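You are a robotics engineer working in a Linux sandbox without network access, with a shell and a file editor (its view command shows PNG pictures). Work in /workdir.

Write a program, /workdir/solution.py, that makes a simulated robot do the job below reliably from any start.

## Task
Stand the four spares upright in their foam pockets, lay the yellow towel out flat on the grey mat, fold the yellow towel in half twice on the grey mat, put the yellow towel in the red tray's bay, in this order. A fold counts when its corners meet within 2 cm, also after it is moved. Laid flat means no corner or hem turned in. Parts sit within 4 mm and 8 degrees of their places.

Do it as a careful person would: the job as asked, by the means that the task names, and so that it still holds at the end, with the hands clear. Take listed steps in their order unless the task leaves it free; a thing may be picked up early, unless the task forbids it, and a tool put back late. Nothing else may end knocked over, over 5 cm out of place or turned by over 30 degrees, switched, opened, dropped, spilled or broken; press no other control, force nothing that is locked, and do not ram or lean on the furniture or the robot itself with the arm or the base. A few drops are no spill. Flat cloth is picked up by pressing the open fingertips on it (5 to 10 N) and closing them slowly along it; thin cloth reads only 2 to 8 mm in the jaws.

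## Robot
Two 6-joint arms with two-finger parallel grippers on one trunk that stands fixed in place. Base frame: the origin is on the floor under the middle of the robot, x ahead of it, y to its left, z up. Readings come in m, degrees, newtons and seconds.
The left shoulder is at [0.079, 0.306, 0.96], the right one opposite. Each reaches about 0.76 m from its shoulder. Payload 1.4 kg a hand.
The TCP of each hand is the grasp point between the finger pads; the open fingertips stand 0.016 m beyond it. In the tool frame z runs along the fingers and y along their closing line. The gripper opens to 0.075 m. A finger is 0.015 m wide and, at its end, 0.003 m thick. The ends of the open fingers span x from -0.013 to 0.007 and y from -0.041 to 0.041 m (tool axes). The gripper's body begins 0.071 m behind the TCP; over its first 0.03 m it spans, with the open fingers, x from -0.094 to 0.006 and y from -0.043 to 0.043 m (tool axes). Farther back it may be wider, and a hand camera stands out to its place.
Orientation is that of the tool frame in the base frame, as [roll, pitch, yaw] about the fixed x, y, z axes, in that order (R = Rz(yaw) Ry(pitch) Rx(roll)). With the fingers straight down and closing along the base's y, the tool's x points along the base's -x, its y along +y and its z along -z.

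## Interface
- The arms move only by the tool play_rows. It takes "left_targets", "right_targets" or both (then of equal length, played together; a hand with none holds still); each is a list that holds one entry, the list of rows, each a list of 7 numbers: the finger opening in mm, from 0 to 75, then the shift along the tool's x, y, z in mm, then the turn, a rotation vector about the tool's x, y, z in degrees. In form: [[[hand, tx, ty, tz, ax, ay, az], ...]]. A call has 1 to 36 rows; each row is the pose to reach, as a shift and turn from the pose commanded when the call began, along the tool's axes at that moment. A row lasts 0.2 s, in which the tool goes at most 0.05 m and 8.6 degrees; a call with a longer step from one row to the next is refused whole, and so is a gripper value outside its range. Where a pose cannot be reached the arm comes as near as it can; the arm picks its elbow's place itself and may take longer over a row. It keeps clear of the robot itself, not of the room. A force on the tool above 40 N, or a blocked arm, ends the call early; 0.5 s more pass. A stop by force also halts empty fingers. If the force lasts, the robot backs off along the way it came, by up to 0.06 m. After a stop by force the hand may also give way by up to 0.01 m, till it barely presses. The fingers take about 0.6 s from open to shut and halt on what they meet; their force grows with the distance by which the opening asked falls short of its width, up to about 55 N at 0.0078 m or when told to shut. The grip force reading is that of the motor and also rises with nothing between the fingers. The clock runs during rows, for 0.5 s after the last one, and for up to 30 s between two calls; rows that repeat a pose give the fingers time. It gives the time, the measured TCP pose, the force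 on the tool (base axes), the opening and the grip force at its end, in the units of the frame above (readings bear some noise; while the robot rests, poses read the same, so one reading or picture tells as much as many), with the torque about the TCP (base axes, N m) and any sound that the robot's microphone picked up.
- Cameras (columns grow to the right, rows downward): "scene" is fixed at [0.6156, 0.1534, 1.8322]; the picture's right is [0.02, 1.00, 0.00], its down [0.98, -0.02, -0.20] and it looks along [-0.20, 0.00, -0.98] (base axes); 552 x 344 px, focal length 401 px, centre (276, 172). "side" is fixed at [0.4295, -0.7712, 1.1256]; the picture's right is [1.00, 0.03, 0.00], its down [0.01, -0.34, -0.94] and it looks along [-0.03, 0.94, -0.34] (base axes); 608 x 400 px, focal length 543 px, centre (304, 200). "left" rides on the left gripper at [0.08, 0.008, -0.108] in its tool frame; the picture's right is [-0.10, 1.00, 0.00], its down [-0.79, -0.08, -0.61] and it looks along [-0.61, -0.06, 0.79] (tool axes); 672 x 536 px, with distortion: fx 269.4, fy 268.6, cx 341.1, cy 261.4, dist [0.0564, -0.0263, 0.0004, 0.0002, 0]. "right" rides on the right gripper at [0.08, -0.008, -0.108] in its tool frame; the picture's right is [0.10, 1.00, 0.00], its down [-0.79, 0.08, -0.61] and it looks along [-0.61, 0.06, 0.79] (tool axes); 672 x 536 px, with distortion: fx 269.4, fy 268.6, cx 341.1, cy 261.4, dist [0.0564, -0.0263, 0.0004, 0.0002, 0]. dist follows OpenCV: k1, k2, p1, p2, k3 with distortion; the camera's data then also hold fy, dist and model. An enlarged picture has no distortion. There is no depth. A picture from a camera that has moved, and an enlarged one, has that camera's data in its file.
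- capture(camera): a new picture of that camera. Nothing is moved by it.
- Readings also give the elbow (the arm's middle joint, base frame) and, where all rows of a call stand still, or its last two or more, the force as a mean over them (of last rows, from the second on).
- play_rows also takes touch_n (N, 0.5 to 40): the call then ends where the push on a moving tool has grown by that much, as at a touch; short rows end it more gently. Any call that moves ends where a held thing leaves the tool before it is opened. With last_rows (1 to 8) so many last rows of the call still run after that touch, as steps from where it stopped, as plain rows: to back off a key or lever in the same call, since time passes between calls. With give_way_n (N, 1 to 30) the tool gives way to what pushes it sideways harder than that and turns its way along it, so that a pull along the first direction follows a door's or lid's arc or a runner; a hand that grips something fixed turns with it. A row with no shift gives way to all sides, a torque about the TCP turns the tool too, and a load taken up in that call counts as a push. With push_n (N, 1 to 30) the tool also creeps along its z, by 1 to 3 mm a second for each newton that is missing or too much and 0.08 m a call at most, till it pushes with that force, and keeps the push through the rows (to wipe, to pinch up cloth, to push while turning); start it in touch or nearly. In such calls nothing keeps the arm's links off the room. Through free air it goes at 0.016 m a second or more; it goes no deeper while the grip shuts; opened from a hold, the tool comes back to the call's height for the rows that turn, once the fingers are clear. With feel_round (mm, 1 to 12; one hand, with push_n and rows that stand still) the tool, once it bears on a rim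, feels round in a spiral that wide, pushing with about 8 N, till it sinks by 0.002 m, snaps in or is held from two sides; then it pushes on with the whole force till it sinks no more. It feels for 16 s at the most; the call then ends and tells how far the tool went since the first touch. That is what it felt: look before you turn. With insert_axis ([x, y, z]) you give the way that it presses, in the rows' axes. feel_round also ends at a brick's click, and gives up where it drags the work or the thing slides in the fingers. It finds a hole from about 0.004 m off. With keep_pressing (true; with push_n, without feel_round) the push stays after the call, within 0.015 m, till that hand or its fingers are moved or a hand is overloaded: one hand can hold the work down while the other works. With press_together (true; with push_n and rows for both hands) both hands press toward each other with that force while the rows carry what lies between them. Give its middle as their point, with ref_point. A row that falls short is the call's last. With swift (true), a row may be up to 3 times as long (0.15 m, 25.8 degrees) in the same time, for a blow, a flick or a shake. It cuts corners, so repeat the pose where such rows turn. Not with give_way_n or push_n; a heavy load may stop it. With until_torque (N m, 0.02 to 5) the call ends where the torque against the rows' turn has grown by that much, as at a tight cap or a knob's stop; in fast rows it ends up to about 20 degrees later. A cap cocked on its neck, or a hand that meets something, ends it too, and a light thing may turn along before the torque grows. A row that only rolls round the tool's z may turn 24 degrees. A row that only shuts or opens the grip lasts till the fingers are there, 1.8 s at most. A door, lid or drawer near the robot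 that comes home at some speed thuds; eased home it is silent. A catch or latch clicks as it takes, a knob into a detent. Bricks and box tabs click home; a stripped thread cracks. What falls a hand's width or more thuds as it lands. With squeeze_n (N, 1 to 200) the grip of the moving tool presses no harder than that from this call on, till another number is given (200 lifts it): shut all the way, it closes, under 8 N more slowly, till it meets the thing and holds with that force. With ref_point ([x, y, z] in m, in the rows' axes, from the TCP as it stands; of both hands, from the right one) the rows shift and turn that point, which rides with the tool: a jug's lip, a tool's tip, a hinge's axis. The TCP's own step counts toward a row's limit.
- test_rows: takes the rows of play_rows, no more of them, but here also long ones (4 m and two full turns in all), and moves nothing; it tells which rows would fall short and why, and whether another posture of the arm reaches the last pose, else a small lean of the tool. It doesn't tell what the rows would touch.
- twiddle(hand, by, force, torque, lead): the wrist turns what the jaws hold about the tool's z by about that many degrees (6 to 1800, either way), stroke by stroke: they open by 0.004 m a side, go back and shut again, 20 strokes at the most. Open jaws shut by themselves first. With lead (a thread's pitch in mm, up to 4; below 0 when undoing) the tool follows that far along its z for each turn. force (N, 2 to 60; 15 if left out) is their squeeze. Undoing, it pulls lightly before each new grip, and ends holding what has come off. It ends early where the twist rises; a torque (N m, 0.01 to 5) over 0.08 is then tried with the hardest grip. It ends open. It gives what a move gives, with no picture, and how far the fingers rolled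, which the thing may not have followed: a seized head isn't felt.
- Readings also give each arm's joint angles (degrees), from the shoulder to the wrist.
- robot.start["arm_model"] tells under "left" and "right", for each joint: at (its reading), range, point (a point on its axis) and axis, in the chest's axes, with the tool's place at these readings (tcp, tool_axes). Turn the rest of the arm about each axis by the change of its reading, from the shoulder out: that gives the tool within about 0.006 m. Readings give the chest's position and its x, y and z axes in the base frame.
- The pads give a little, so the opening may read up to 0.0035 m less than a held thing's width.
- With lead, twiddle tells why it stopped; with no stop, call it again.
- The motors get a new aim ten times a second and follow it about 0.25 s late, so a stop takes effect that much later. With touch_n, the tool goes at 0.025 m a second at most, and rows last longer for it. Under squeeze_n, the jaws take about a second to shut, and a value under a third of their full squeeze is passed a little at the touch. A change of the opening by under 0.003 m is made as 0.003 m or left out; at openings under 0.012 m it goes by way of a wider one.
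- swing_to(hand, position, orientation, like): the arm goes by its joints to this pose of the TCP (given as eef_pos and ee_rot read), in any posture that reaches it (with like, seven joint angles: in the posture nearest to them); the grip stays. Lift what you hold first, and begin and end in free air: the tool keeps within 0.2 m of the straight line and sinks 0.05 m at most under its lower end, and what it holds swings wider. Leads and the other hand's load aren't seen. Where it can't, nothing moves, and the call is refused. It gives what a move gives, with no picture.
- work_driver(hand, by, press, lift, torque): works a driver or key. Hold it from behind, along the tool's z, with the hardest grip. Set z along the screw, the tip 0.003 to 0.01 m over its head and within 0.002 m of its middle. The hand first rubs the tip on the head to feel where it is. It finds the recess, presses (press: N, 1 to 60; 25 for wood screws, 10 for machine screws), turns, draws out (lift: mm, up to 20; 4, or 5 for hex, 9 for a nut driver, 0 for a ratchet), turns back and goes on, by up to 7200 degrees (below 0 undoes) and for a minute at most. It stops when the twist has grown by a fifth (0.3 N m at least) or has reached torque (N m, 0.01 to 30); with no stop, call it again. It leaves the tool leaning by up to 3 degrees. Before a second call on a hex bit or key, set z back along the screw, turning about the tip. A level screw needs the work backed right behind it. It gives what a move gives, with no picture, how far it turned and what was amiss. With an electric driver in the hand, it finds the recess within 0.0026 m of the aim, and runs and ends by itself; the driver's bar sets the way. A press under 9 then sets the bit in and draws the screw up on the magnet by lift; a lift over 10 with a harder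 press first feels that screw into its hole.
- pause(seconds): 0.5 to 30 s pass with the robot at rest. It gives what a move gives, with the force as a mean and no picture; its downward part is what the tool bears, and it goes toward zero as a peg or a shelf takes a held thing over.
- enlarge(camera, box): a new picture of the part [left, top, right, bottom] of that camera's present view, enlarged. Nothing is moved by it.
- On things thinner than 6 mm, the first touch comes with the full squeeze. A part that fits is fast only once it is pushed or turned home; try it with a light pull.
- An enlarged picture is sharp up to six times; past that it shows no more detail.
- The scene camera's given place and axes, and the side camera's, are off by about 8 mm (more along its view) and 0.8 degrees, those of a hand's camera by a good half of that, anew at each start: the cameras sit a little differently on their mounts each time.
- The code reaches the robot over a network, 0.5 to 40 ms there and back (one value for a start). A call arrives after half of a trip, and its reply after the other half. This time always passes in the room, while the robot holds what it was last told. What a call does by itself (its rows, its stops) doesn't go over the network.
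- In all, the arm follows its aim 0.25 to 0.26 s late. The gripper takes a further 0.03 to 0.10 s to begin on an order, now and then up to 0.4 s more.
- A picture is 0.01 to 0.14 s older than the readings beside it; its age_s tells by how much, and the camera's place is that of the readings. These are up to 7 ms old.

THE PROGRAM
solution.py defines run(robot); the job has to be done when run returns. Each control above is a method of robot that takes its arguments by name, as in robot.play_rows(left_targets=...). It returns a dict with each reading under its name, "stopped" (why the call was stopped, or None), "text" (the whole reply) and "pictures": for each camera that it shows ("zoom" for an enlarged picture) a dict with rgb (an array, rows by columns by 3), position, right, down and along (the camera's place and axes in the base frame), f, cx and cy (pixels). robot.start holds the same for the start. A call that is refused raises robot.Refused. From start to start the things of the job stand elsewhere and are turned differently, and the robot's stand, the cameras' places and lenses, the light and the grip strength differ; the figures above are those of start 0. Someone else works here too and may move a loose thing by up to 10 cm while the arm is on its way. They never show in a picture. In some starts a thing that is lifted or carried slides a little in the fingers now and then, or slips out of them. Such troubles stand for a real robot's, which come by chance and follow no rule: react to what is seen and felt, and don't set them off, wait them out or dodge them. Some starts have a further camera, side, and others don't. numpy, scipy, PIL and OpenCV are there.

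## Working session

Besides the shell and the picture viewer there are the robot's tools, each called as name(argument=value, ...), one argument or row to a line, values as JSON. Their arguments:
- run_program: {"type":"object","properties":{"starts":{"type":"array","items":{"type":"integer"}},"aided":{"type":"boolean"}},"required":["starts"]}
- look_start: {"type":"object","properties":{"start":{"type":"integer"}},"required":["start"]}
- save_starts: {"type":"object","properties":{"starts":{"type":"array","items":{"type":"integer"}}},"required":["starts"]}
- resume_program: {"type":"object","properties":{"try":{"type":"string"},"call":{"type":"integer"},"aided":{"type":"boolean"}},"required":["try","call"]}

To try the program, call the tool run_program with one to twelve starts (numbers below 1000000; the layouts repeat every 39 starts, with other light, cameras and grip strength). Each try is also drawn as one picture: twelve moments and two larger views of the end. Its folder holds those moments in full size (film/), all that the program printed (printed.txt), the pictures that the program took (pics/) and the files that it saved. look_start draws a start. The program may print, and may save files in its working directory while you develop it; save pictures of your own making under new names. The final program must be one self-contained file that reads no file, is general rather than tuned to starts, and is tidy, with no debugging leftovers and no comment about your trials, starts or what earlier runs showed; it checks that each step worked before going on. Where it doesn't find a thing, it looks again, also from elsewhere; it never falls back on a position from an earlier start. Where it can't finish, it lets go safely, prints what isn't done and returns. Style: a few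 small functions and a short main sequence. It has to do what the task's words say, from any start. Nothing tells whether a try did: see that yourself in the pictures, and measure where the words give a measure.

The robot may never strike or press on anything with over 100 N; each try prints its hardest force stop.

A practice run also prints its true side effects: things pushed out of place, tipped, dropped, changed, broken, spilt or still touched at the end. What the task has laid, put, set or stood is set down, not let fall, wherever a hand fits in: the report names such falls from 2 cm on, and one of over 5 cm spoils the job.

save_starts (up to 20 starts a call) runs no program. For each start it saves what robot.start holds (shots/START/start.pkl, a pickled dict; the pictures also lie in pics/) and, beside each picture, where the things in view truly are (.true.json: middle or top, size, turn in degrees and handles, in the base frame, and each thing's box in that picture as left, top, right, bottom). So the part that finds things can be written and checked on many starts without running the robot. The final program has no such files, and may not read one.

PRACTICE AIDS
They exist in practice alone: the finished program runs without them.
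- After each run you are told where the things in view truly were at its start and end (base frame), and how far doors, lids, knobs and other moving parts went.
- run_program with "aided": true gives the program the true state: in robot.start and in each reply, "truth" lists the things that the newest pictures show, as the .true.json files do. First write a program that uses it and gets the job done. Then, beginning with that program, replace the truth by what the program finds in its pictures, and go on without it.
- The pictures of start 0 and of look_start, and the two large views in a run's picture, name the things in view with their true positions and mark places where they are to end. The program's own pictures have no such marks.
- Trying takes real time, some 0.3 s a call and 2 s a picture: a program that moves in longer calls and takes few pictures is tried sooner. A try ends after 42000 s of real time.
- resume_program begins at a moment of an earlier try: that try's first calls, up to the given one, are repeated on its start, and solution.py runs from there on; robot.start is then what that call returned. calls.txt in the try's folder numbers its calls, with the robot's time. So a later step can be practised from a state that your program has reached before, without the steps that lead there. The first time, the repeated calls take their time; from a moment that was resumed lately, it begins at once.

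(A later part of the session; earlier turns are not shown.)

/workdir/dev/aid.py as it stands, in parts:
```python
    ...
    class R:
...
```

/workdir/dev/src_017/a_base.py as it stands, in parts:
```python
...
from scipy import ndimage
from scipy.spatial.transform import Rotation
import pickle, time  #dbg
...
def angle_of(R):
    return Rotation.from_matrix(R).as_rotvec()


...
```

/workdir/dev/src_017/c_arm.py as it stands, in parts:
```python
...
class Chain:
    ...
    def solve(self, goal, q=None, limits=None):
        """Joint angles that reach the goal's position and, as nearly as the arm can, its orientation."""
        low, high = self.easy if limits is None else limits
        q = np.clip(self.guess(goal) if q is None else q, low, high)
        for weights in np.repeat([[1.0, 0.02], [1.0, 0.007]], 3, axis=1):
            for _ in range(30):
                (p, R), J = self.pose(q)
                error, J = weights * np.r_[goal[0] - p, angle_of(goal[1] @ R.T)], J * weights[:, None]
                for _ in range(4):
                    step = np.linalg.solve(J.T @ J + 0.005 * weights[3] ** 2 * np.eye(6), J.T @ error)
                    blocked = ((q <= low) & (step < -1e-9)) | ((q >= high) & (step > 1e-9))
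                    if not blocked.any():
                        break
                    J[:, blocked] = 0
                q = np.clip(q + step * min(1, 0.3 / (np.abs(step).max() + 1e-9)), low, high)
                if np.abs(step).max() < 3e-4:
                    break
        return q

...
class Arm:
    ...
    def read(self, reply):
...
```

```bash
cd /workdir && cat src/j_towel.py src/k_folds.py src/l_main.py; cat dev/t35.py
```

```text
# ---------------------------------------------------------------- spreading the towel

DIAGONAL = norm(TOWEL_SIZE)


def take_any_corner(rig, outline):
    """Takes the crisp corner that juts out most and has not just been missed; returns the hand."""
    tried = rig.missed
    for corner in sorted(outline.corners()[:8], key=lambda c: c.flaw + 20 * outline.bulk(c.point)):
        if all(norm(corner.point - point) > 0.02 for point in tried):
            pinch = min((corner_pinch(rig, hand, corner) for hand in HANDS), key=lambda way: way.cost)
            if pinch.cost < np.inf:
                tried.append(corner.point)
                take(rig, pinch)
                tried.clear()
                return pinch.hand
    tried.clear()
    raise Trouble("no corner of the towel can be reached")


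def take_second_corner(rig, holder, choose, outline=None):
    """While one hand holds the towel, the other takes the corner that choose finds; tells whether it did."""
    for _ in range(2):
        corner = choose(outline or see_towel(rig, [OTHER[holder]]))
        pinch, outline = corner and corner_pinch(rig, OTHER[holder], corner), None
        if not pinch or pinch.cost == np.inf:
            break
        try:
            take(rig, pinch)
            return True
        except Trouble as trouble:
            note("TROUBLE", trouble)  #dbg
            check_hold(rig, [holder])
    note("TROUBLE no second corner")  #dbg
    return False


def take_lowest_corner(rig, holder):
    """Hangs the towel from one hand, trails its lowest corner on the mat, and takes that with the other."""
    arm, way = rig.arm[holder], unit([0.22, 0.26 * SIDE[holder], 0])
    start = work_centre(rig) - 0.09 * X - 0.14 * SIDE[holder] * Y
    start[1] += SIDE[holder] * max(0.0, norm((start - arm.base)[:2]) - 0.62) * 1.2
    R = hand_down(way * SIDE[holder])

    def lowest(outline):
        return min(outline.corners(), key=lambda corner: corner.point @ way + 0.015 * min(corner.flaw, 4))

    rig.park([OTHER[holder]])
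    for length in (DIAGONAL, 0.37):
        rise = [(at_height(arm.pose[0], max(arm.pose[0][2], TABLE + 0.15)), arm.aim[1]),
                (at_height(work_centre(rig), TABLE + 0.35), R), (start + (length + 0.015) * Z, R)]
        carry(rig, {holder: rise}, step=0.04)
        trail = ((0.08, 0.04), (0.2, 0.13), (0.36, 0.31))
        carry(rig, {holder: [(start + ahead * way + (length - down) * Z, R) for ahead, down in trail]})
        outline = see_towel(rig, [])
        note("trail", round(length, 2), round((arm.pose[0] - lowest(outline).point) @ way, 3), round(lowest(outline).flaw, 1))  #dbg
        if (arm.pose[0] - lowest(outline).point) @ way > 0.24:
            break
    return take_second_corner(rig, holder, lowest, outline)


def long_hem(outline, end):
    """The corner whose long hem runs to this end of the towel's diagonal, with that hem's exposure."""
    found = []
    for corner in outline.corners():
        line = at_height(end - corner.point, 0)
        edge = max(corner.edges, key=lambda e: e @ line)
        if corner.flaw < 3.5 and 0.26 < norm(line) < 0.41 and edge @ unit(line) > 0.86 and line[0] > 0.07:
            found.append((outline.exposure(corner, edge), corner))
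    note("hems", end, [(round(float(s), 2), c.point[:2].round(3).tolist()) for s, c in found])  #dbg
    return max(found, key=first, default=(0.7, None))


def take_upper_flap(rig, line):
    """Lays down the towel that hangs by its diagonal, and changes one grip for the corner of the upper flap.

    Returns the hand that kept its grip, and whether the other has the corner."""
    line.lay(0.2, 0.055, lean=0.35)
    outline = see_towel(rig, [])
    holder = max(HANDS, key=lambda hand: long_hem(outline, rig.arm[hand].pose[0])[0])
    rig.grip([OTHER[holder]], 0.03)
    return holder, take_second_corner(rig, holder, lambda seen: long_hem(seen, rig.arm[holder].pose[0])[1])


def take_long_side(rig, outline):
    """Takes both ends of a long side if the towel lies nearly open; tells whether it did."""
    corners, pairs = outline.corners() if outline.area > 0.65 * np.prod(TOWEL_SIZE) else [], []
    for a, b in itertools.permutations(corners, 2):
        line = a.point - b.point
        if line[1] > 0.15 and -0.07 < norm(line) - TOWEL_SIZE[1] < 0.02:
            along = {"left": max(a.edges, key=lambda e: -e @ line), "right": max(b.edges, key=lambda e: e @ line)}
            if min(-along["left"] @ unit(line), along["right"] @ unit(line)) > 0.88:
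                pinches = [hem_pinch(rig, hand, corner, along[hand], camera=-along[hand])
                           for hand, corner in zip(HANDS, (a, b))]
                pairs.append((a.flaw + b.flaw + 3 * sum(pinch.cost for pinch in pinches), pinches))
    cost, pinches = min(pairs, key=first, default=(np.inf, None))
    if cost < 12:
        take(rig, *pinches)
    return cost < 12


class Line:
    """The towel hanging from both hands, pulled taut between them."""

    def __init__(self, rig):
        self.rig, self.centre = rig, work_centre(rig) - TOWEL_SIZE[0] / 2 * X
        line = rig.arm["left"].pose[0] - rig.arm["right"].pose[0]
        square = turn(Z * (np.pi / 2 - bearing(line)))
        closings = {hand: unit(at_height(square @ rig.arm[hand].aim[1][:, 1], 0)) for hand in HANDS}
        self.turns = {hand: hand_down(c[0] * X if abs(c[0]) > 0.42 else c) for hand, c in closings.items()}
        self.span, top = max(0.22, norm(line) - 0.02), TOWEL_SIZE[0] + 0.02
        rising = {hand: (at_height(arm.pose[0], max(arm.pose[0][2], TABLE + 0.12)), arm.aim[1])
                  for hand, arm in rig.arm.items()}
        carry(rig, {hand: [rising[hand], self.pose(hand, -0.02, top)] for hand in HANDS})
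        while self.span < DIAGONAL and self.gap() > self.span - 0.011:
            self.span += 0.022
            carry(rig, {hand: self.pose(hand, -0.02, top) for hand in HANDS})
        note("stretch", round(self.span, 3), round(self.gap(), 3), [np.degrees(bearing(R[:, 1])).round() for R in self.turns.values()])  #dbg
        self.span = self.gap() - 0.003

    def gap(self):
        return norm(self.rig.arm["left"].pose[0] - self.rig.arm["right"].pose[0])

    def pose(self, hand, ahead, height, lean=0.0):
        place = self.centre + [ahead, SIDE[hand] * self.span / 2, height]
        return place, turn(-SIDE[hand] * lean * X) @ self.turns[hand]

    def lay(self, depth, end_height, lean=0.0):
        """Draws the hands away from the robot and down, so that cloth of this depth settles behind them."""
        way = [(-0.05, depth + 0.02), (0.01, depth - 0.015), (0.55 * depth, 0.48 * depth),
               (depth - 0.02, 0.022 + end_height, lean), (depth, end_height, lean)]
        carry(self.rig, {hand: [self.pose(hand, *point) for point in way] for hand in HANDS})


def find_long_side(rig, holder):
    """From a hold anywhere on the towel, works on until the hands hold a long side; returns its line."""
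    misses = 0
    for _ in range(6):
        taken = take_lowest_corner(rig, holder)
        line = taken and Line(rig)
        if taken and line.span > 0.39:
            holder, taken = take_upper_flap(rig, line)
            line = taken and Line(rig)
            if taken and 0.29 < line.span < 0.385:
                return line
        if not taken:
            misses += 1
            if misses == 2:
                break
        elif 0.325 < line.span < 0.385:
            return line
        else:
            rig.grip([holder], 0.03)
            holder = OTHER[holder]
    raise Trouble("no long side of the towel was found")


def spread_towel(rig, outline):
    """Hangs the towel up by a long side and lays it out on the mat."""
    line = Line(rig) if take_long_side(rig, outline) else find_long_side(rig, take_any_corner(rig, outline))
    line.lay(TOWEL_SIZE[0] - 0.02, 0.008)
    let_go(rig, {hand: X for hand in HANDS})


def lies_flat(rig, outline):
    """Whether the towel shows as its full rectangle, with four crisp corners and square to the robot."""
    box, corners = outline.box(), outline.corners()[:4]
    missing = max(min(norm(corner.point - point) for corner in corners) for point in box.corners())
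    note("flat?", box.size, round(np.degrees(box.yaw), 1), round(outline.area / np.prod(TOWEL_SIZE), 3), round(missing, 4), [round(float(c.flaw), 1) for c in corners], rig.bench.mat.outside(outline.points).max().round(4), box.centre - work_centre(rig))  #dbg
    return (outline.area > 0.985 * np.prod(TOWEL_SIZE) and missing < 0.017 and corners[-1].flaw < 1.7
            and abs(box.yaw) < 0.14 and np.abs(box.size - TOWEL_SIZE - 0.006).max() < 0.014)


# ---------------------------------------------------------------- folding and stowing

def lay_over(rig, goals, across, layers):
    """Carries the held cloth across in an arch and lets go of it at the goals, which follow the hem beneath.

    The fingers come to point back along the cloth, so that its hem is not bent up."""
    ways, ends, reach, lean = {}, {}, P["reach%d" % layers], P["lean%d" % layers]
    for hand, (b, R, _) in goals.items():
        a = b - max(reach, (b - rig.arm[hand].pose[0]) @ across) * across
        arch = [(a + (b - a) * along + reach * up * Z, leaning(R, -across, lean * min(1, 1.4 * along)))
                for along, up in P["arch%d" % layers]]
        ways[hand] = [pose for pose in arch if (pose[0] - rig.arm[hand].pose[0]) @ across > 0]
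    carry(rig, ways, step=0.025)
    glance(rig, "arched")  #dbg
    for hand, (b, R, hem) in goals.items():
        seen = Outline(rig.look(hand), TABLE + layers * LAYER).points
        seen = seen[np.abs(np.cross(seen - b, across)[:, 2]) < 0.04]
        shift = (seen @ across).max(initial=-np.inf) - hem @ across
        note("   beneath", hand, round(shift * 1000, 1))  #dbg
        ends[hand] = b + (shift if abs(shift) < 0.025 else 0) * across + P["end%d" % layers] * Z, leaning(R, -across, lean)
    carry(rig, ends, step=0.01)
    rig.settle(ends, 0.004, 1)
    if LOOKS: [rig.look(hand) for hand in ends]; glance(rig, "placed"); note("   lean", [np.degrees(np.arcsin(-rig.arm[h].pose[1][:, 2] @ across)).round() for h in ends])  #dbg
    let_go(rig, {hand: across for hand in ends})
    glance(rig, "let go")  #dbg


def fold_away(rig, outline):
    """Lifts the near long side, draws the towel toward the robot, and lays that side on the far one."""
    ahead, left, _ = outline.box().axes.T
    near = {hand: outline.tip(SIDE[hand] * left - ahead) for hand in HANDS}
    pinches = [Pinch(rig, hand, outline.nearest(near[hand] - INSET * SIDE[hand] * left), ahead, SIDE[hand] * left,
                     tab=P["tab1"], steady=True) for hand in HANDS]
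    take(rig, *pinches)
    span = norm(rig.arm["left"].pose[0] - rig.arm["right"].pose[0])
    drawn = np.array([max(0.24, rig.bench.mat.corners()[:, 0].min() - 0.045), work_centre(rig)[1], TABLE + 0.14])
    turns = {pinch.hand: hand_down(X * np.sign(pinch.closing[0])) for pinch in pinches}
    carry(rig, {hand: [(drawn + [out, SIDE[hand] * span / 2, 0], turns[hand]) for out in (0.07, 0)] for hand in HANDS},
          step=0.025)
    outline, goals = Outline(rig.overview(work_centre(rig) - 0.08 * X, 0.24)), {}
    glance(rig, "drawn")  #dbg
    ends = {hand: outline.tip(SIDE[hand] * Y + 1.5 * X) for hand in HANDS}
    if abs(norm(ends["left"] - ends["right"]) - TOWEL_SIZE[1] - 0.006) > 0.02:
        raise Trouble("the towel's far corners are not in view")
    left = unit(ends["left"] - ends["right"])
    ahead, middle = np.cross(left, Z), at_height((ends["left"] + ends["right"]) / 2, TABLE)
    for hand in HANDS:
        goal = middle + SIDE[hand] * (span / 2 + 0.002) * left - P["short1"] * ahead
        goals[hand] = goal, turn(Z * bearing(ahead)) @ turns[hand], ends[hand]
        note("FOLD", hand, "start", rel(rig, near[hand]), "end", rel(rig, ends[hand]), "b", rel(rig, goal), "w", rig.arm[hand].width)  #dbg
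    lay_over(rig, goals, ahead, 1)


def fold_across(rig, outline):
    """Folds the right end of the strip onto the left one."""
    ahead, left, _ = outline.box().axes.T
    start, end = outline.tip(ahead - left), outline.tip(ahead + left)
    pinch = Pinch(rig, "left", outline.nearest(start - P["inset2"] * ahead), left, layers=2, tab=P["tab2"], steady=True)
    take(rig, pinch)
    hem = outline.nearest(end - P["inset2"] * ahead)
    goal = at_height(hem, TABLE) - P["short2"] * left + P["aside2"] * ahead
    note("FOLD left start", rel(rig, start), "end", rel(rig, end), "b", rel(rig, goal), "w", rig.arm["left"].width)  #dbg
    lay_over(rig, {"left": (goal, hand_down(pinch.closing), hem)}, left, 2)


def smooth_corner(rig, hand, outline, outward):
    """Strokes the folded towel's loose corners outward with the closed fingers, and presses them flat."""
    arm, corner = rig.arm[hand], outline.tip(outward)
    floor = at_height(corner, rig.terrain.at(corner - 0.02 * outward))
    R = max((hand_down(sign * outward) for sign in (1, -1)), key=lambda R: R[:, 0] @ (arm.base - corner))
    way = [(floor - back * outward + up * Z, R) for back, up in ((0.06, 0.05), (0.055, 0.024), (P["pat"], 0.016))]
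    arm.opening = 0.0
    rig.travel({hand: way[0]})
    rig.move({hand: way[1:]}, step=0.01)
    low = arm.true.solve((floor - P["pat"] * outward + 0.008 * Z, R), arm.q, arm.true.safe)
    rig.play({hand: [low] * P["hold"]}, forces={hand: -P["patn"] * Z})
    glance(rig, "pressed")  #dbg
    rig.lift([hand], 0.05, step=0.02)
    arm.opening = 0.03


def stow(rig, outline, bay=None):
    """Takes the folded towel by its spine, and lays it in the bay with its loose hems at the far end."""
    box, bay = outline.box(), bay or rig.bench.bay
    inward, length = box.axes[:, 1], box.size[1] - 0.6 * P["tab3"]
    hem = outline.nearest(box.point(P["at3"], -box.size[1] / 2))
    pinch = Pinch(rig, "right", hem, inward, -X, 4, P["tab3"], steady=True, scoop=P["scoop"])
    take(rig, pinch)
    note("STOW w", rig.arm["right"].width, {k: v for k, v in P.items() if k.endswith("3")})  #dbg
    held, R = pinch.hem + 0.6 * pinch.tab * inward, leaning(hand_down(pinch.closing), inward, P["lean3"])
    lifting = ((0.3, 0.5), (0.6, 0.9), (0.7, 1.25))
    carry(rig, {"right": [(held + length * (ahead * inward + up * Z), R) for ahead, up in lifting]}, step=0.025)
    along = bay.axes[:, 0]
    R, goal = aligned(inward, along) @ R, bay.point(P["goal3"] - length / 2, -P["at3"])
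    carry(rig, {"right": (goal + length * (P["laying"][0][0] * along + 1.3 * Z), R)}, step=0.025)
    if LOOKS: rig.look("right"); glance(rig, "hanging")  #dbg
    carry(rig, {"right": [(goal + length * (ahead * along + up * Z), R) for ahead, up in P["laying"]]}, step=0.02)
    if LOOKS: rig.look("right"); glance(rig, "placed")  #dbg
    let_go(rig, {"right": -0.3 * along})


# ---------------------------------------------------------------- the job

STRIP, BUNDLE = (0.141, 0.381), (0.144, 0.194)


def is_folded(outline, size):
    """Whether the towel shows as a full rectangle of this size; a layer that lies askew makes it larger."""
    box = outline.box()
    excess = np.sort(box.size) - size
    note("folded?", (excess * 1000).round(1), round(outline.area / np.prod(box.size), 3))  #dbg
    return excess.min() > -P["under"] and excess.max() < P["excess"] and outline.area > P["fill"] * np.prod(box.size)


def next_step(rig, outline, last):
    """The step that the towel needs as it lies after the last one, or None if it is done."""
    if last is stow and is_folded(outline, BUNDLE) and rig.bench.bay.outside(outline.points).max() < 0.004:
        return None
    if rig.bench.mat.outside(outline.points).max() < 0.003:
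        if last in (fold_across, stow) and is_folded(outline, BUNDLE):
            return stow
        if last in (fold_away, fold_across) and is_folded(outline, STRIP):
            return fold_across
        if lies_flat(rig, outline):
            return fold_away
    return spread_towel


def map_for_cloth(rig):
    wide = rig.overview(rig.bench.mat.centre, 0.5)
    rig.bench.follow(wide)
    rig.terrain = Terrain(rig.bench, rig.spares).including(rig.spares)
    rig.terrain.heap_up(wide, NAVY, 0.14)


def put_towel_away(rig):
    """Spreads, folds and stows the towel, and starts over where a look shows that a step has failed."""
    step = None
    for _ in range(30):
        try:
            outline = see_towel(rig)
            map_for_cloth(rig)
            step = next_step(rig, outline, step)
            if step is None:
                return True
            if rig.t > LIMIT or step.__name__ == P.get("until"): return outline  #dbg
            note("STEP", step.__name__, rig.t)  #dbg
            step(rig, outline)
        except Trouble as trouble:
            print("Trying again:", trouble)
            note("TROUBLE", rig.t, trouble)  #dbg
            put_down(rig)
    return False
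exec(open('/workdir/dev/fake.py').read())
from scipy.optimize import least_squares
rig=fake_rig(0); a=rig.arm['left']; c=a.true
print(np.degrees(c.range).round(),np.degrees(c.easy).round())
for p,lean,cam in (((.4895,.3811,.7776),.5,1),((.5088,.3808,.91),.5,1),((.5,.2805,.8),.5,1),((.4236,.0209,.91),-.24,0),((.55,0,.95),0,0)):
    R=leaning(hand_down(-X),-X,lean) if cam else leaning(hand_down(Y),Y,-lean)
    goal=(np.array(p),R); t=time.time(); q=c.solve(goal); t=time.time()-t; P,RR=c.pose(q)[0]
    def f(q):
        P,RR=c.pose(q)[0]; return np.r_[goal[0]-P,0.007*angle_of(goal[1]@RR.T)]
    r=least_squares(f,q,bounds=(c.easy[0]-1e-9,c.easy[1]+1e-9))
    print(np.degrees(q).round(),round(norm(P-p)*1000,1),np.degrees(norm(angle_of(R@RR.T))).round(),round(t*1000),'|',np.degrees(r.x).round(),round(norm(r.fun[:3])*1000,1),np.degrees(norm(r.fun[3:])/0.007).round())
```

```bash
cd /workdir && python3 - <<'E'
import re
s=open('src/c_arm.py').read()
old=s[s.index("                error, J = weights * np.r_[goal[0] - p"):s.index("                if np.abs(step).max() < 3e-4:")]
new='''                error = np.r_[weights * np.r_[goal[0] - p, angle_of(goal[1] @ R.T)], np.zeros(6)]
                slopes = np.r_[J * weights[:, None], 0.07 * weights[3] * np.eye(6)]
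                step = lsq_linear(slopes, error, (low - q, high - q), "bvls").x
                q = q + step * min(1, 0.3 / (np.abs(step).max() + 1e-9))
'''
s=s.replace(old,new); open('src/c_arm.py','w').write(s)
s=open('src/a_base.py').read()
s=s.replace("from scipy.spatial.transform import Rotation","from scipy.optimize import lsq_linear\nfrom scipy.spatial.transform import Rotation"); open('src/a_base.py','w').write(s)
E
python3 dev/t35.py; cat dev/t5.py; cat dev/fake.py
```

```text
[[-148.  -88.    2.  -88.    2. -118.]
 [ 173.  118.  175.   88.  178.  118.]] [[-144.  -84.   32.  -84.    6. -114.]
 [ 169.  114.  171.   84.  174.  114.]]
[-14.  68.  44.  84.  96.  78.] 0.0 12.0 3 | [-14.  68.  44.  84.  96.  78.] 0.0 12.0
[-14.  48.  48.  84.  94.  78.] 0.1 28.0 2 | [-14.  48.  48.  84.  94.  78.] 0.1 28.0
[-3. 63. 48. 84. 90. 88.] 0.0 14.0 2 | [-3. 63. 48. 84. 90. 88.] 0.0 14.0
[ 38.  53.  40.  84. 101.  38.] 0.0 12.0 2 | [ 38.  53.  40.  84. 101.  38.] 0.0 12.0
[29. 54. 32. 63. 89. 32.] 0.1 31.0 3 | [29. 54. 32. 63. 89. 32.] 0.1 31.0
exec(open('/workdir/dev/fake.py').read())
RealOutline=Outline; SH=[None]
class V:
    def project(s,p): return p
    def holds(s,p,m): return np.array([True])
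def Outline(view,height=0):
    P=SH[0]; P=np.array(P() if callable(P) else P); P=np.c_[P[:,:2],np.full(len(P),TABLE+LAYER)]; o=RealOutline.__new__(RealOutline); ring=np.vstack([P,P[:1]])
    a=np.cross(P,np.roll(P,-1,0))[:,2].sum()/2; ring=ring[::int(np.sign(a))]; o.area=abs(a); o.view=V(); o.bulk=lambda p:0
    way=np.r_[0,np.cumsum(np.linalg.norm(np.diff(ring,axis=0),axis=1))]; o.points=np.transpose([np.interp(np.arange(0,way[-1],0.002),way,c) for c in ring.T]); o.centre=o.points.mean(0); o.exposure=lambda c,e:np.random.rand(); return o
def glance(*a): pass
Pinch.check=lambda s,v:None
spans=[]
def kite():
    h=[h for h in HANDS if holds_cloth(rig.arm[h])][0]; sg=SIDE[h]; tip=rig.arm[h].pose[0][:2]-0.3*unit([0.22,0.26*sg])
    return tip+np.array([(0,0),(0,.1),(.1,.2),(.15,.15),(.1,0)])*[1,sg]
gap0=Line.gap
def gap(s):
    if not hasattr(s,'lim'): s.lim=spans.pop(0)
    return min(gap0(s),s.lim)
Line.gap=gap
tu=take_upper_flap
def take_upper_flap(rig,line):
    SH[0]=w+np.array([(.06,-.22),(.06,.22),(-.15,.07),(-.1,.0),(-.15,-.07)]); return tu(rig,line)
tl=take_lowest_corner
def take_lowest_corner(rig,h):
    SH[0]=kite; return tl(rig,h)
def fa(rig,o):
    SH[0]=Rect(S,0.02,(.14,.378)).corners(); fold_away(rig,o)
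for k in map(int,sys.argv[2:]):
    rig=fake_rig(k); 
    for sp in rig.spares: sp.pose=sp.seat(rig.bench.foam.pose)
    rig.terrain=Terrain(rig.bench,rig.spares).including(rig.spares); M=rig.bench.mat.centre[:2]; W=work_centre(rig); w=W[:2]; print('=====',k,M,W)
    S=W.copy(); S[0]=max(.24,M[0]-.27)+.13
    spans[:]=[0.23,0.46,0.35,0.35]; low=[0]; play=rig.play
    def pl(paths,*a,**kw):
        for h,path in paths.items():
            for q in path:
                pose=rig.arm[h].true.pose(q)[0]; g=rig.terrain.gaps(placed(pose,hand_points(round(max(.008,rig.arm[h].opening),3)))); 
                if g.min()<-0.008 and g.min()<low[0]-0.003: low[0]=g.min(); print('  COLLIDES',h,pose[0],round(g.min(),3))
        return play(paths,*a,**kw)
    rig.play=pl
    steps=((M+np.array([(-.028,-.164),(-.02,-.09),(0.02,0),(0,.08),(-.1,.07),(-.12,0),(-.1,-.15)]),spread_towel),(Rect(W,0.2,(.275,.37)).corners(),spread_towel),(Rect(W,0.02,(.28,.378)).corners(),fa),(Rect(S,0.02,(.14,.378)).corners(),fold_across),
      (Rect(S+(0,.094,0),0.02,(.14,.19)).corners(),lambda r,o:smooth_corner(r,'left',o,unit(X+Y))),(Rect(S+(0,.094,0),0.02,(.14,.19)).corners(),stow),(Rect(rig.bench.bay.centre,0.02,(.19,.14)).corners(),lambda r,o:smooth_corner(r,'right',o,unit(X-Y))))
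    for shape,f in steps[int(sys.argv[1]):]:
        try:
            SH[0]=shape; low[0]=0; f(rig,see_towel(rig)); a=rig.arm; print('   end tilt',[np.degrees(np.arcsin(a[h].pose[1][:2,2])).round() for h in HANDS])
        except Trouble as e: print('END',e)
    print('time',rig.t)
exec(open('/workdir/dev/lib.py').read())
exec(open('/workdir/dev/aid.py').read()); LOOKS=False
VERB=[0]
def note(*a):
    if VERB[0] or not str(a[0]).startswith('   '): print(*a)
class Fake:
    def __init__(s,k):
        s.start=pickle.load(open(f'/workdir/shots/{k}/start.pkl','rb')); s.t=0; s.w={h:0.075 for h in HANDS}; s.rig=None; s.maxspan=1; s.pos={}
    def play_rows(s,**kw):
        r={'stopped':None}; n=0
        for h in HANDS:
            a=s.rig.arm[h]
            if h not in s.pos: s.pos[h]=[a.command,a.q.copy()]
            if h+'_targets' in kw:
                rows=np.array(kw[h+'_targets'][0]); n=len(rows); assert n<=36
                d=np.diff(np.vstack([np.zeros(7),rows]),axis=0); assert np.linalg.norm(d[:,1:4],axis=1).max()<50.01 and np.linalg.norm(d[:,4:],axis=1).max()<8.7*1.6,'step'
                (p,R),q=s.pos[h]; tcp=p-FINGERTIP*R[:,2]; row=rows[-1]; R2=R@turn(np.radians(row[4:])); pose=(tcp+R@row[1:4]/1000+FINGERTIP*R2[:,2],R2)
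                qq=q
                for row in rows:
                    R3=R@turn(np.radians(row[4:])); qc=a.stated.solve((tcp+R@row[1:4]/1000+FINGERTIP*R3[:,2],R3),qq,a.stated.range); qq=qc
                    q=np.clip(q,qc-a.sag-SLACK+BACKLASH,qc-a.sag+SLACK-BACKLASH)
                s.pos[h]=[pose,q]; s.w[h]=max(row[0]/1000,0.003)
            q=s.pos[h][1]; p,R=a.stated.pose(q)[0]; ang=np.zeros(7); ang[JOINTS]=np.degrees(q)
            r.update({h+'_eef_pos':p-FINGERTIP*R[:,2],h+'_ee_rot':Rotation.from_matrix(R).as_euler('xyz',degrees=True),h+'_joint angles':ang,h+'_grip_width':s.w[h],h+'_gripper_force':50,h+'_force':[0,0,0]})
        s.t+=0.2*n+0.5; r['t']=round(s.t,1); return r
def true_bench(k):
    T=truth(k); B=Bench.__new__(Bench); B.eye=None
    B.mat=Rect(T['grey mat']['top'],0,MAT_SIZE); B.tray=Rect(at_height(T['red call-out tray']['centre'],TRAY_RIM),0,TRAY_SIZE); B.board=Rect(at_height(T['narrow spares board']['centre'],BOARD_TOP),np.radians(T['narrow spares board']['yaw']+90),BOARD_SIZE)
    return B,T
def fake_rig(k):
    f=Fake(k); rig=Rig(f); f.rig=rig; rig.bench,rig.T=true_bench(k); rig.look=lambda h:None; rig.overview=lambda *a:None; rig.kept=0; rig.t=0
    move=rig.move
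    def mv(ways,*a,**kw):
        r=move(ways,*a,**kw)
        for h,w in ways.items():
            for g in (w if isinstance(w,list) else [w]):
                p,R=rig.arm[h].nearest(g)
                if norm(p-g[0])>0.003: print('  UNREACHED',h,g[0],round(norm(p-g[0]),3))
        return r
    rig.move=mv
    return rig
```

```bash
cd /workdir && time python3 dev/t5.py 2 14 0 17 9 2>&1 | grep -v "^TOWEL" | cut -c1-220
```

```text
===== 14 [0.39  0.235] [0.4375 0.25   0.735 ]
pinch left [-96, 187, 0] [0.9998 0.02   0.    ] 0.0 True 0.018 pitch 0 lean 7
pinch right [-89, -163, 0] [0.9998 0.02   0.    ] 0.0 True 0.018 pitch 0 lean 7
  COLLIDES right [0.3094 0.0639 0.7234] -0.012
FOLD left start [-96, 201, 3] end [46, 205, 3] b [34, 194, 0] w 0.003
FOLD right start [-89, -177, 3] end [54, -173, 3] b [42, -162, 0] w 0.003
   end tilt [array([-19.,   2.]), array([-3., 22.])]
pinch left [4, -174, 0] [-0.02    0.9998  0.    ] 0.0 True 0.024 pitch 0 lean 14
FOLD left start [54, -173, 3] end [46, 205, 3] b [-3, 188, 0] w 0.003
   end tilt [array([  3., -38.]), array([ 0., -0.])]
   end tilt [array([-0.,  0.]), array([ 0., -0.])]
pinch right [-18, 14, 0] [-0.02    0.9998  0.    ] 0.48 True 0.036 pitch 16 lean 29
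  COLLIDES right [0.3714 0.2744 0.7422] -0.008
  COLLIDES right [0.3482 0.24   0.6885] -0.052
STOW w 0.003 {'at3': 0.0, 'tab3': 0.036, 'lean3': 0.2, 'goal3': 0.015}
  UNREACHED right [0.3694 0.3716 0.8866] 0.007
  UNREACHED right [0.3691 0.3885 0.9455] 0.007
   end tilt [array([-0.,  0.]), array([10.,  4.])]
   end tilt [array([-0.,  0.]), array([0., 0.])]
time 122.5
===== 0 [0.54  0.185] [0.4725 0.2    0.735 ]
pinch left [-211, 187, 0] [0.9998 0.02   0.    ] 0.0 True 0.018 pitch 0 lean 7
pinch right [-204, -163, 0] [0.9998 0.02   0.    ] 0.0 True 0.018 pitch 0 lean 7
  COLLIDES right [0.3423 0.015  0.725 ] -0.011
FOLD left start [-211, 201, 3] end [-74, 205, 3] b [-86, 195, 0] w 0.003
FOLD right start [-204, -177, 3] end [-66, -173, 3] b [-78, -163, 0] w 0.003
   end tilt [array([-15.,   2.]), array([-2., 19.])]
pinch left [-116, -174, 0] [-0.02    0.9998  0.    ] 0.0 True 0.024 pitch 0 lean 14
  COLLIDES left [0.4227 0.036  0.7258] -0.011
FOLD left start [-66, -173, 3] end [-74, 205, 3] b [-123, 188, 0] w 0.003
   end tilt [array([  1., -40.]), array([-0.,  0.])]
   end tilt [array([0., 0.]), array([-0.,  0.])]
pinch right [-138, 14, 0] [-0.02    0.9998  0.    ] 0.34 True 0.036 pitch 8 lean 29
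  COLLIDES right [0.4014 0.2244 0.7411] -0.009
  COLLIDES right [0.3805 0.198  0.6961] -0.043
STOW w 0.003 {'at3': 0.0, 'tab3': 0.036, 'lean3': 0.2, 'goal3': 0.015}
   end tilt [array([-0.,  0.]), array([11.,  0.])]
   end tilt [array([-0.,  0.]), array([20.,  4.])]
time 122.9
===== 17 [0.54  0.085] [0.4725 0.1    0.735 ]
pinch left [-211, 187, 0] [0.9998 0.02   0.    ] 0.0 True 0.018 pitch 0 lean 7
pinch right [-204, -163, 0] [0.9998 0.02   0.    ] 0.0 True 0.018 pitch 0 lean 7
FOLD left start [-211, 201, 3] end [-74, 205, 3] b [-86, 195, 0] w 0.003
FOLD right start [-204, -177, 3] end [-66, -173, 3] b [-78, -162, 0] w 0.003
   end tilt [array([-14.,  -1.]), array([-7., 10.])]
pinch left [-116, -174, 0] [-0.02    0.9998  0.    ] 0.42 True 0.024 pitch 24 lean 14
  COLLIDES left [ 0.4081 -0.0554  0.7237] -0.016
FOLD left start [-66, -173, 3] end [-74, 205, 3] b [-123, 188, 0] w 0.003
   end tilt [array([  1., -40.]), array([ 0., -0.])]
   end tilt [array([0., 0.]), array([ 0., -0.])]
pinch right [-138, 14, 0] [-0.02    0.9998  0.    ] 0.0 True 0.036 pitch 0 lean 18
  COLLIDES right [0.4013 0.1266 0.74  ] -0.01
  COLLIDES right [0.3867 0.1088 0.7121] -0.027
STOW w 0.003 {'at3': 0.0, 'tab3': 0.036, 'lean3': 0.2, 'goal3': 0.015}
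   end tilt [array([0., 0.]), array([11.,  0.])]
   end tilt [array([0., 0.]), array([18.,  1.])]
time 122.7
===== 9 [0.39  0.135] [0.4375 0.15   0.735 ]
pinch left [-96, 187, 0] [0.9998 0.02   0.    ] 0.0 True 0.018 pitch 0 lean 7
pinch right [-89, -163, 0] [0.9998 0.02   0.    ] 0.0 True 0.018 pitch 0 lean 7
FOLD left start [-96, 201, 3] end [46, 205, 3] b [34, 195, 0] w 0.003
FOLD right start [-89, -177, 3] end [54, -173, 3] b [42, -163, 0] w 0.003
   end tilt [array([-19.,   0.]), array([-9., 12.])]
pinch left [4, -174, 0] [-0.02    0.9998  0.    ] 0.14 True 0.024 pitch 8 lean 14
  COLLIDES left [ 0.3893 -0.01    0.7277] -0.01
FOLD left start [54, -173, 3] end [46, 205, 3] b [-3, 188, 0] w 0.003
   end tilt [array([  1., -40.]), array([ 0., -0.])]
   end tilt [array([ 0., -0.]), array([ 0., -0.])]
pinch right [-18, 14, 0] [-0.02    0.9998  0.    ] 0.0 True 0.036 pitch 0 lean 18
  COLLIDES right [0.3713 0.1766 0.74  ] -0.01
  COLLIDES right [0.3572 0.1553 0.7092] -0.03
STOW w 0.003 {'at3': 0.0, 'tab3': 0.036, 'lean3': 0.2, 'goal3': 0.015}
   end tilt [array([0., 0.]), array([11.,  0.])]
   end tilt [array([0., 0.]), array([0., 0.])]
time 122.1
real	0m7.705s
user	0m7.806s
sys	0m0.104s
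```

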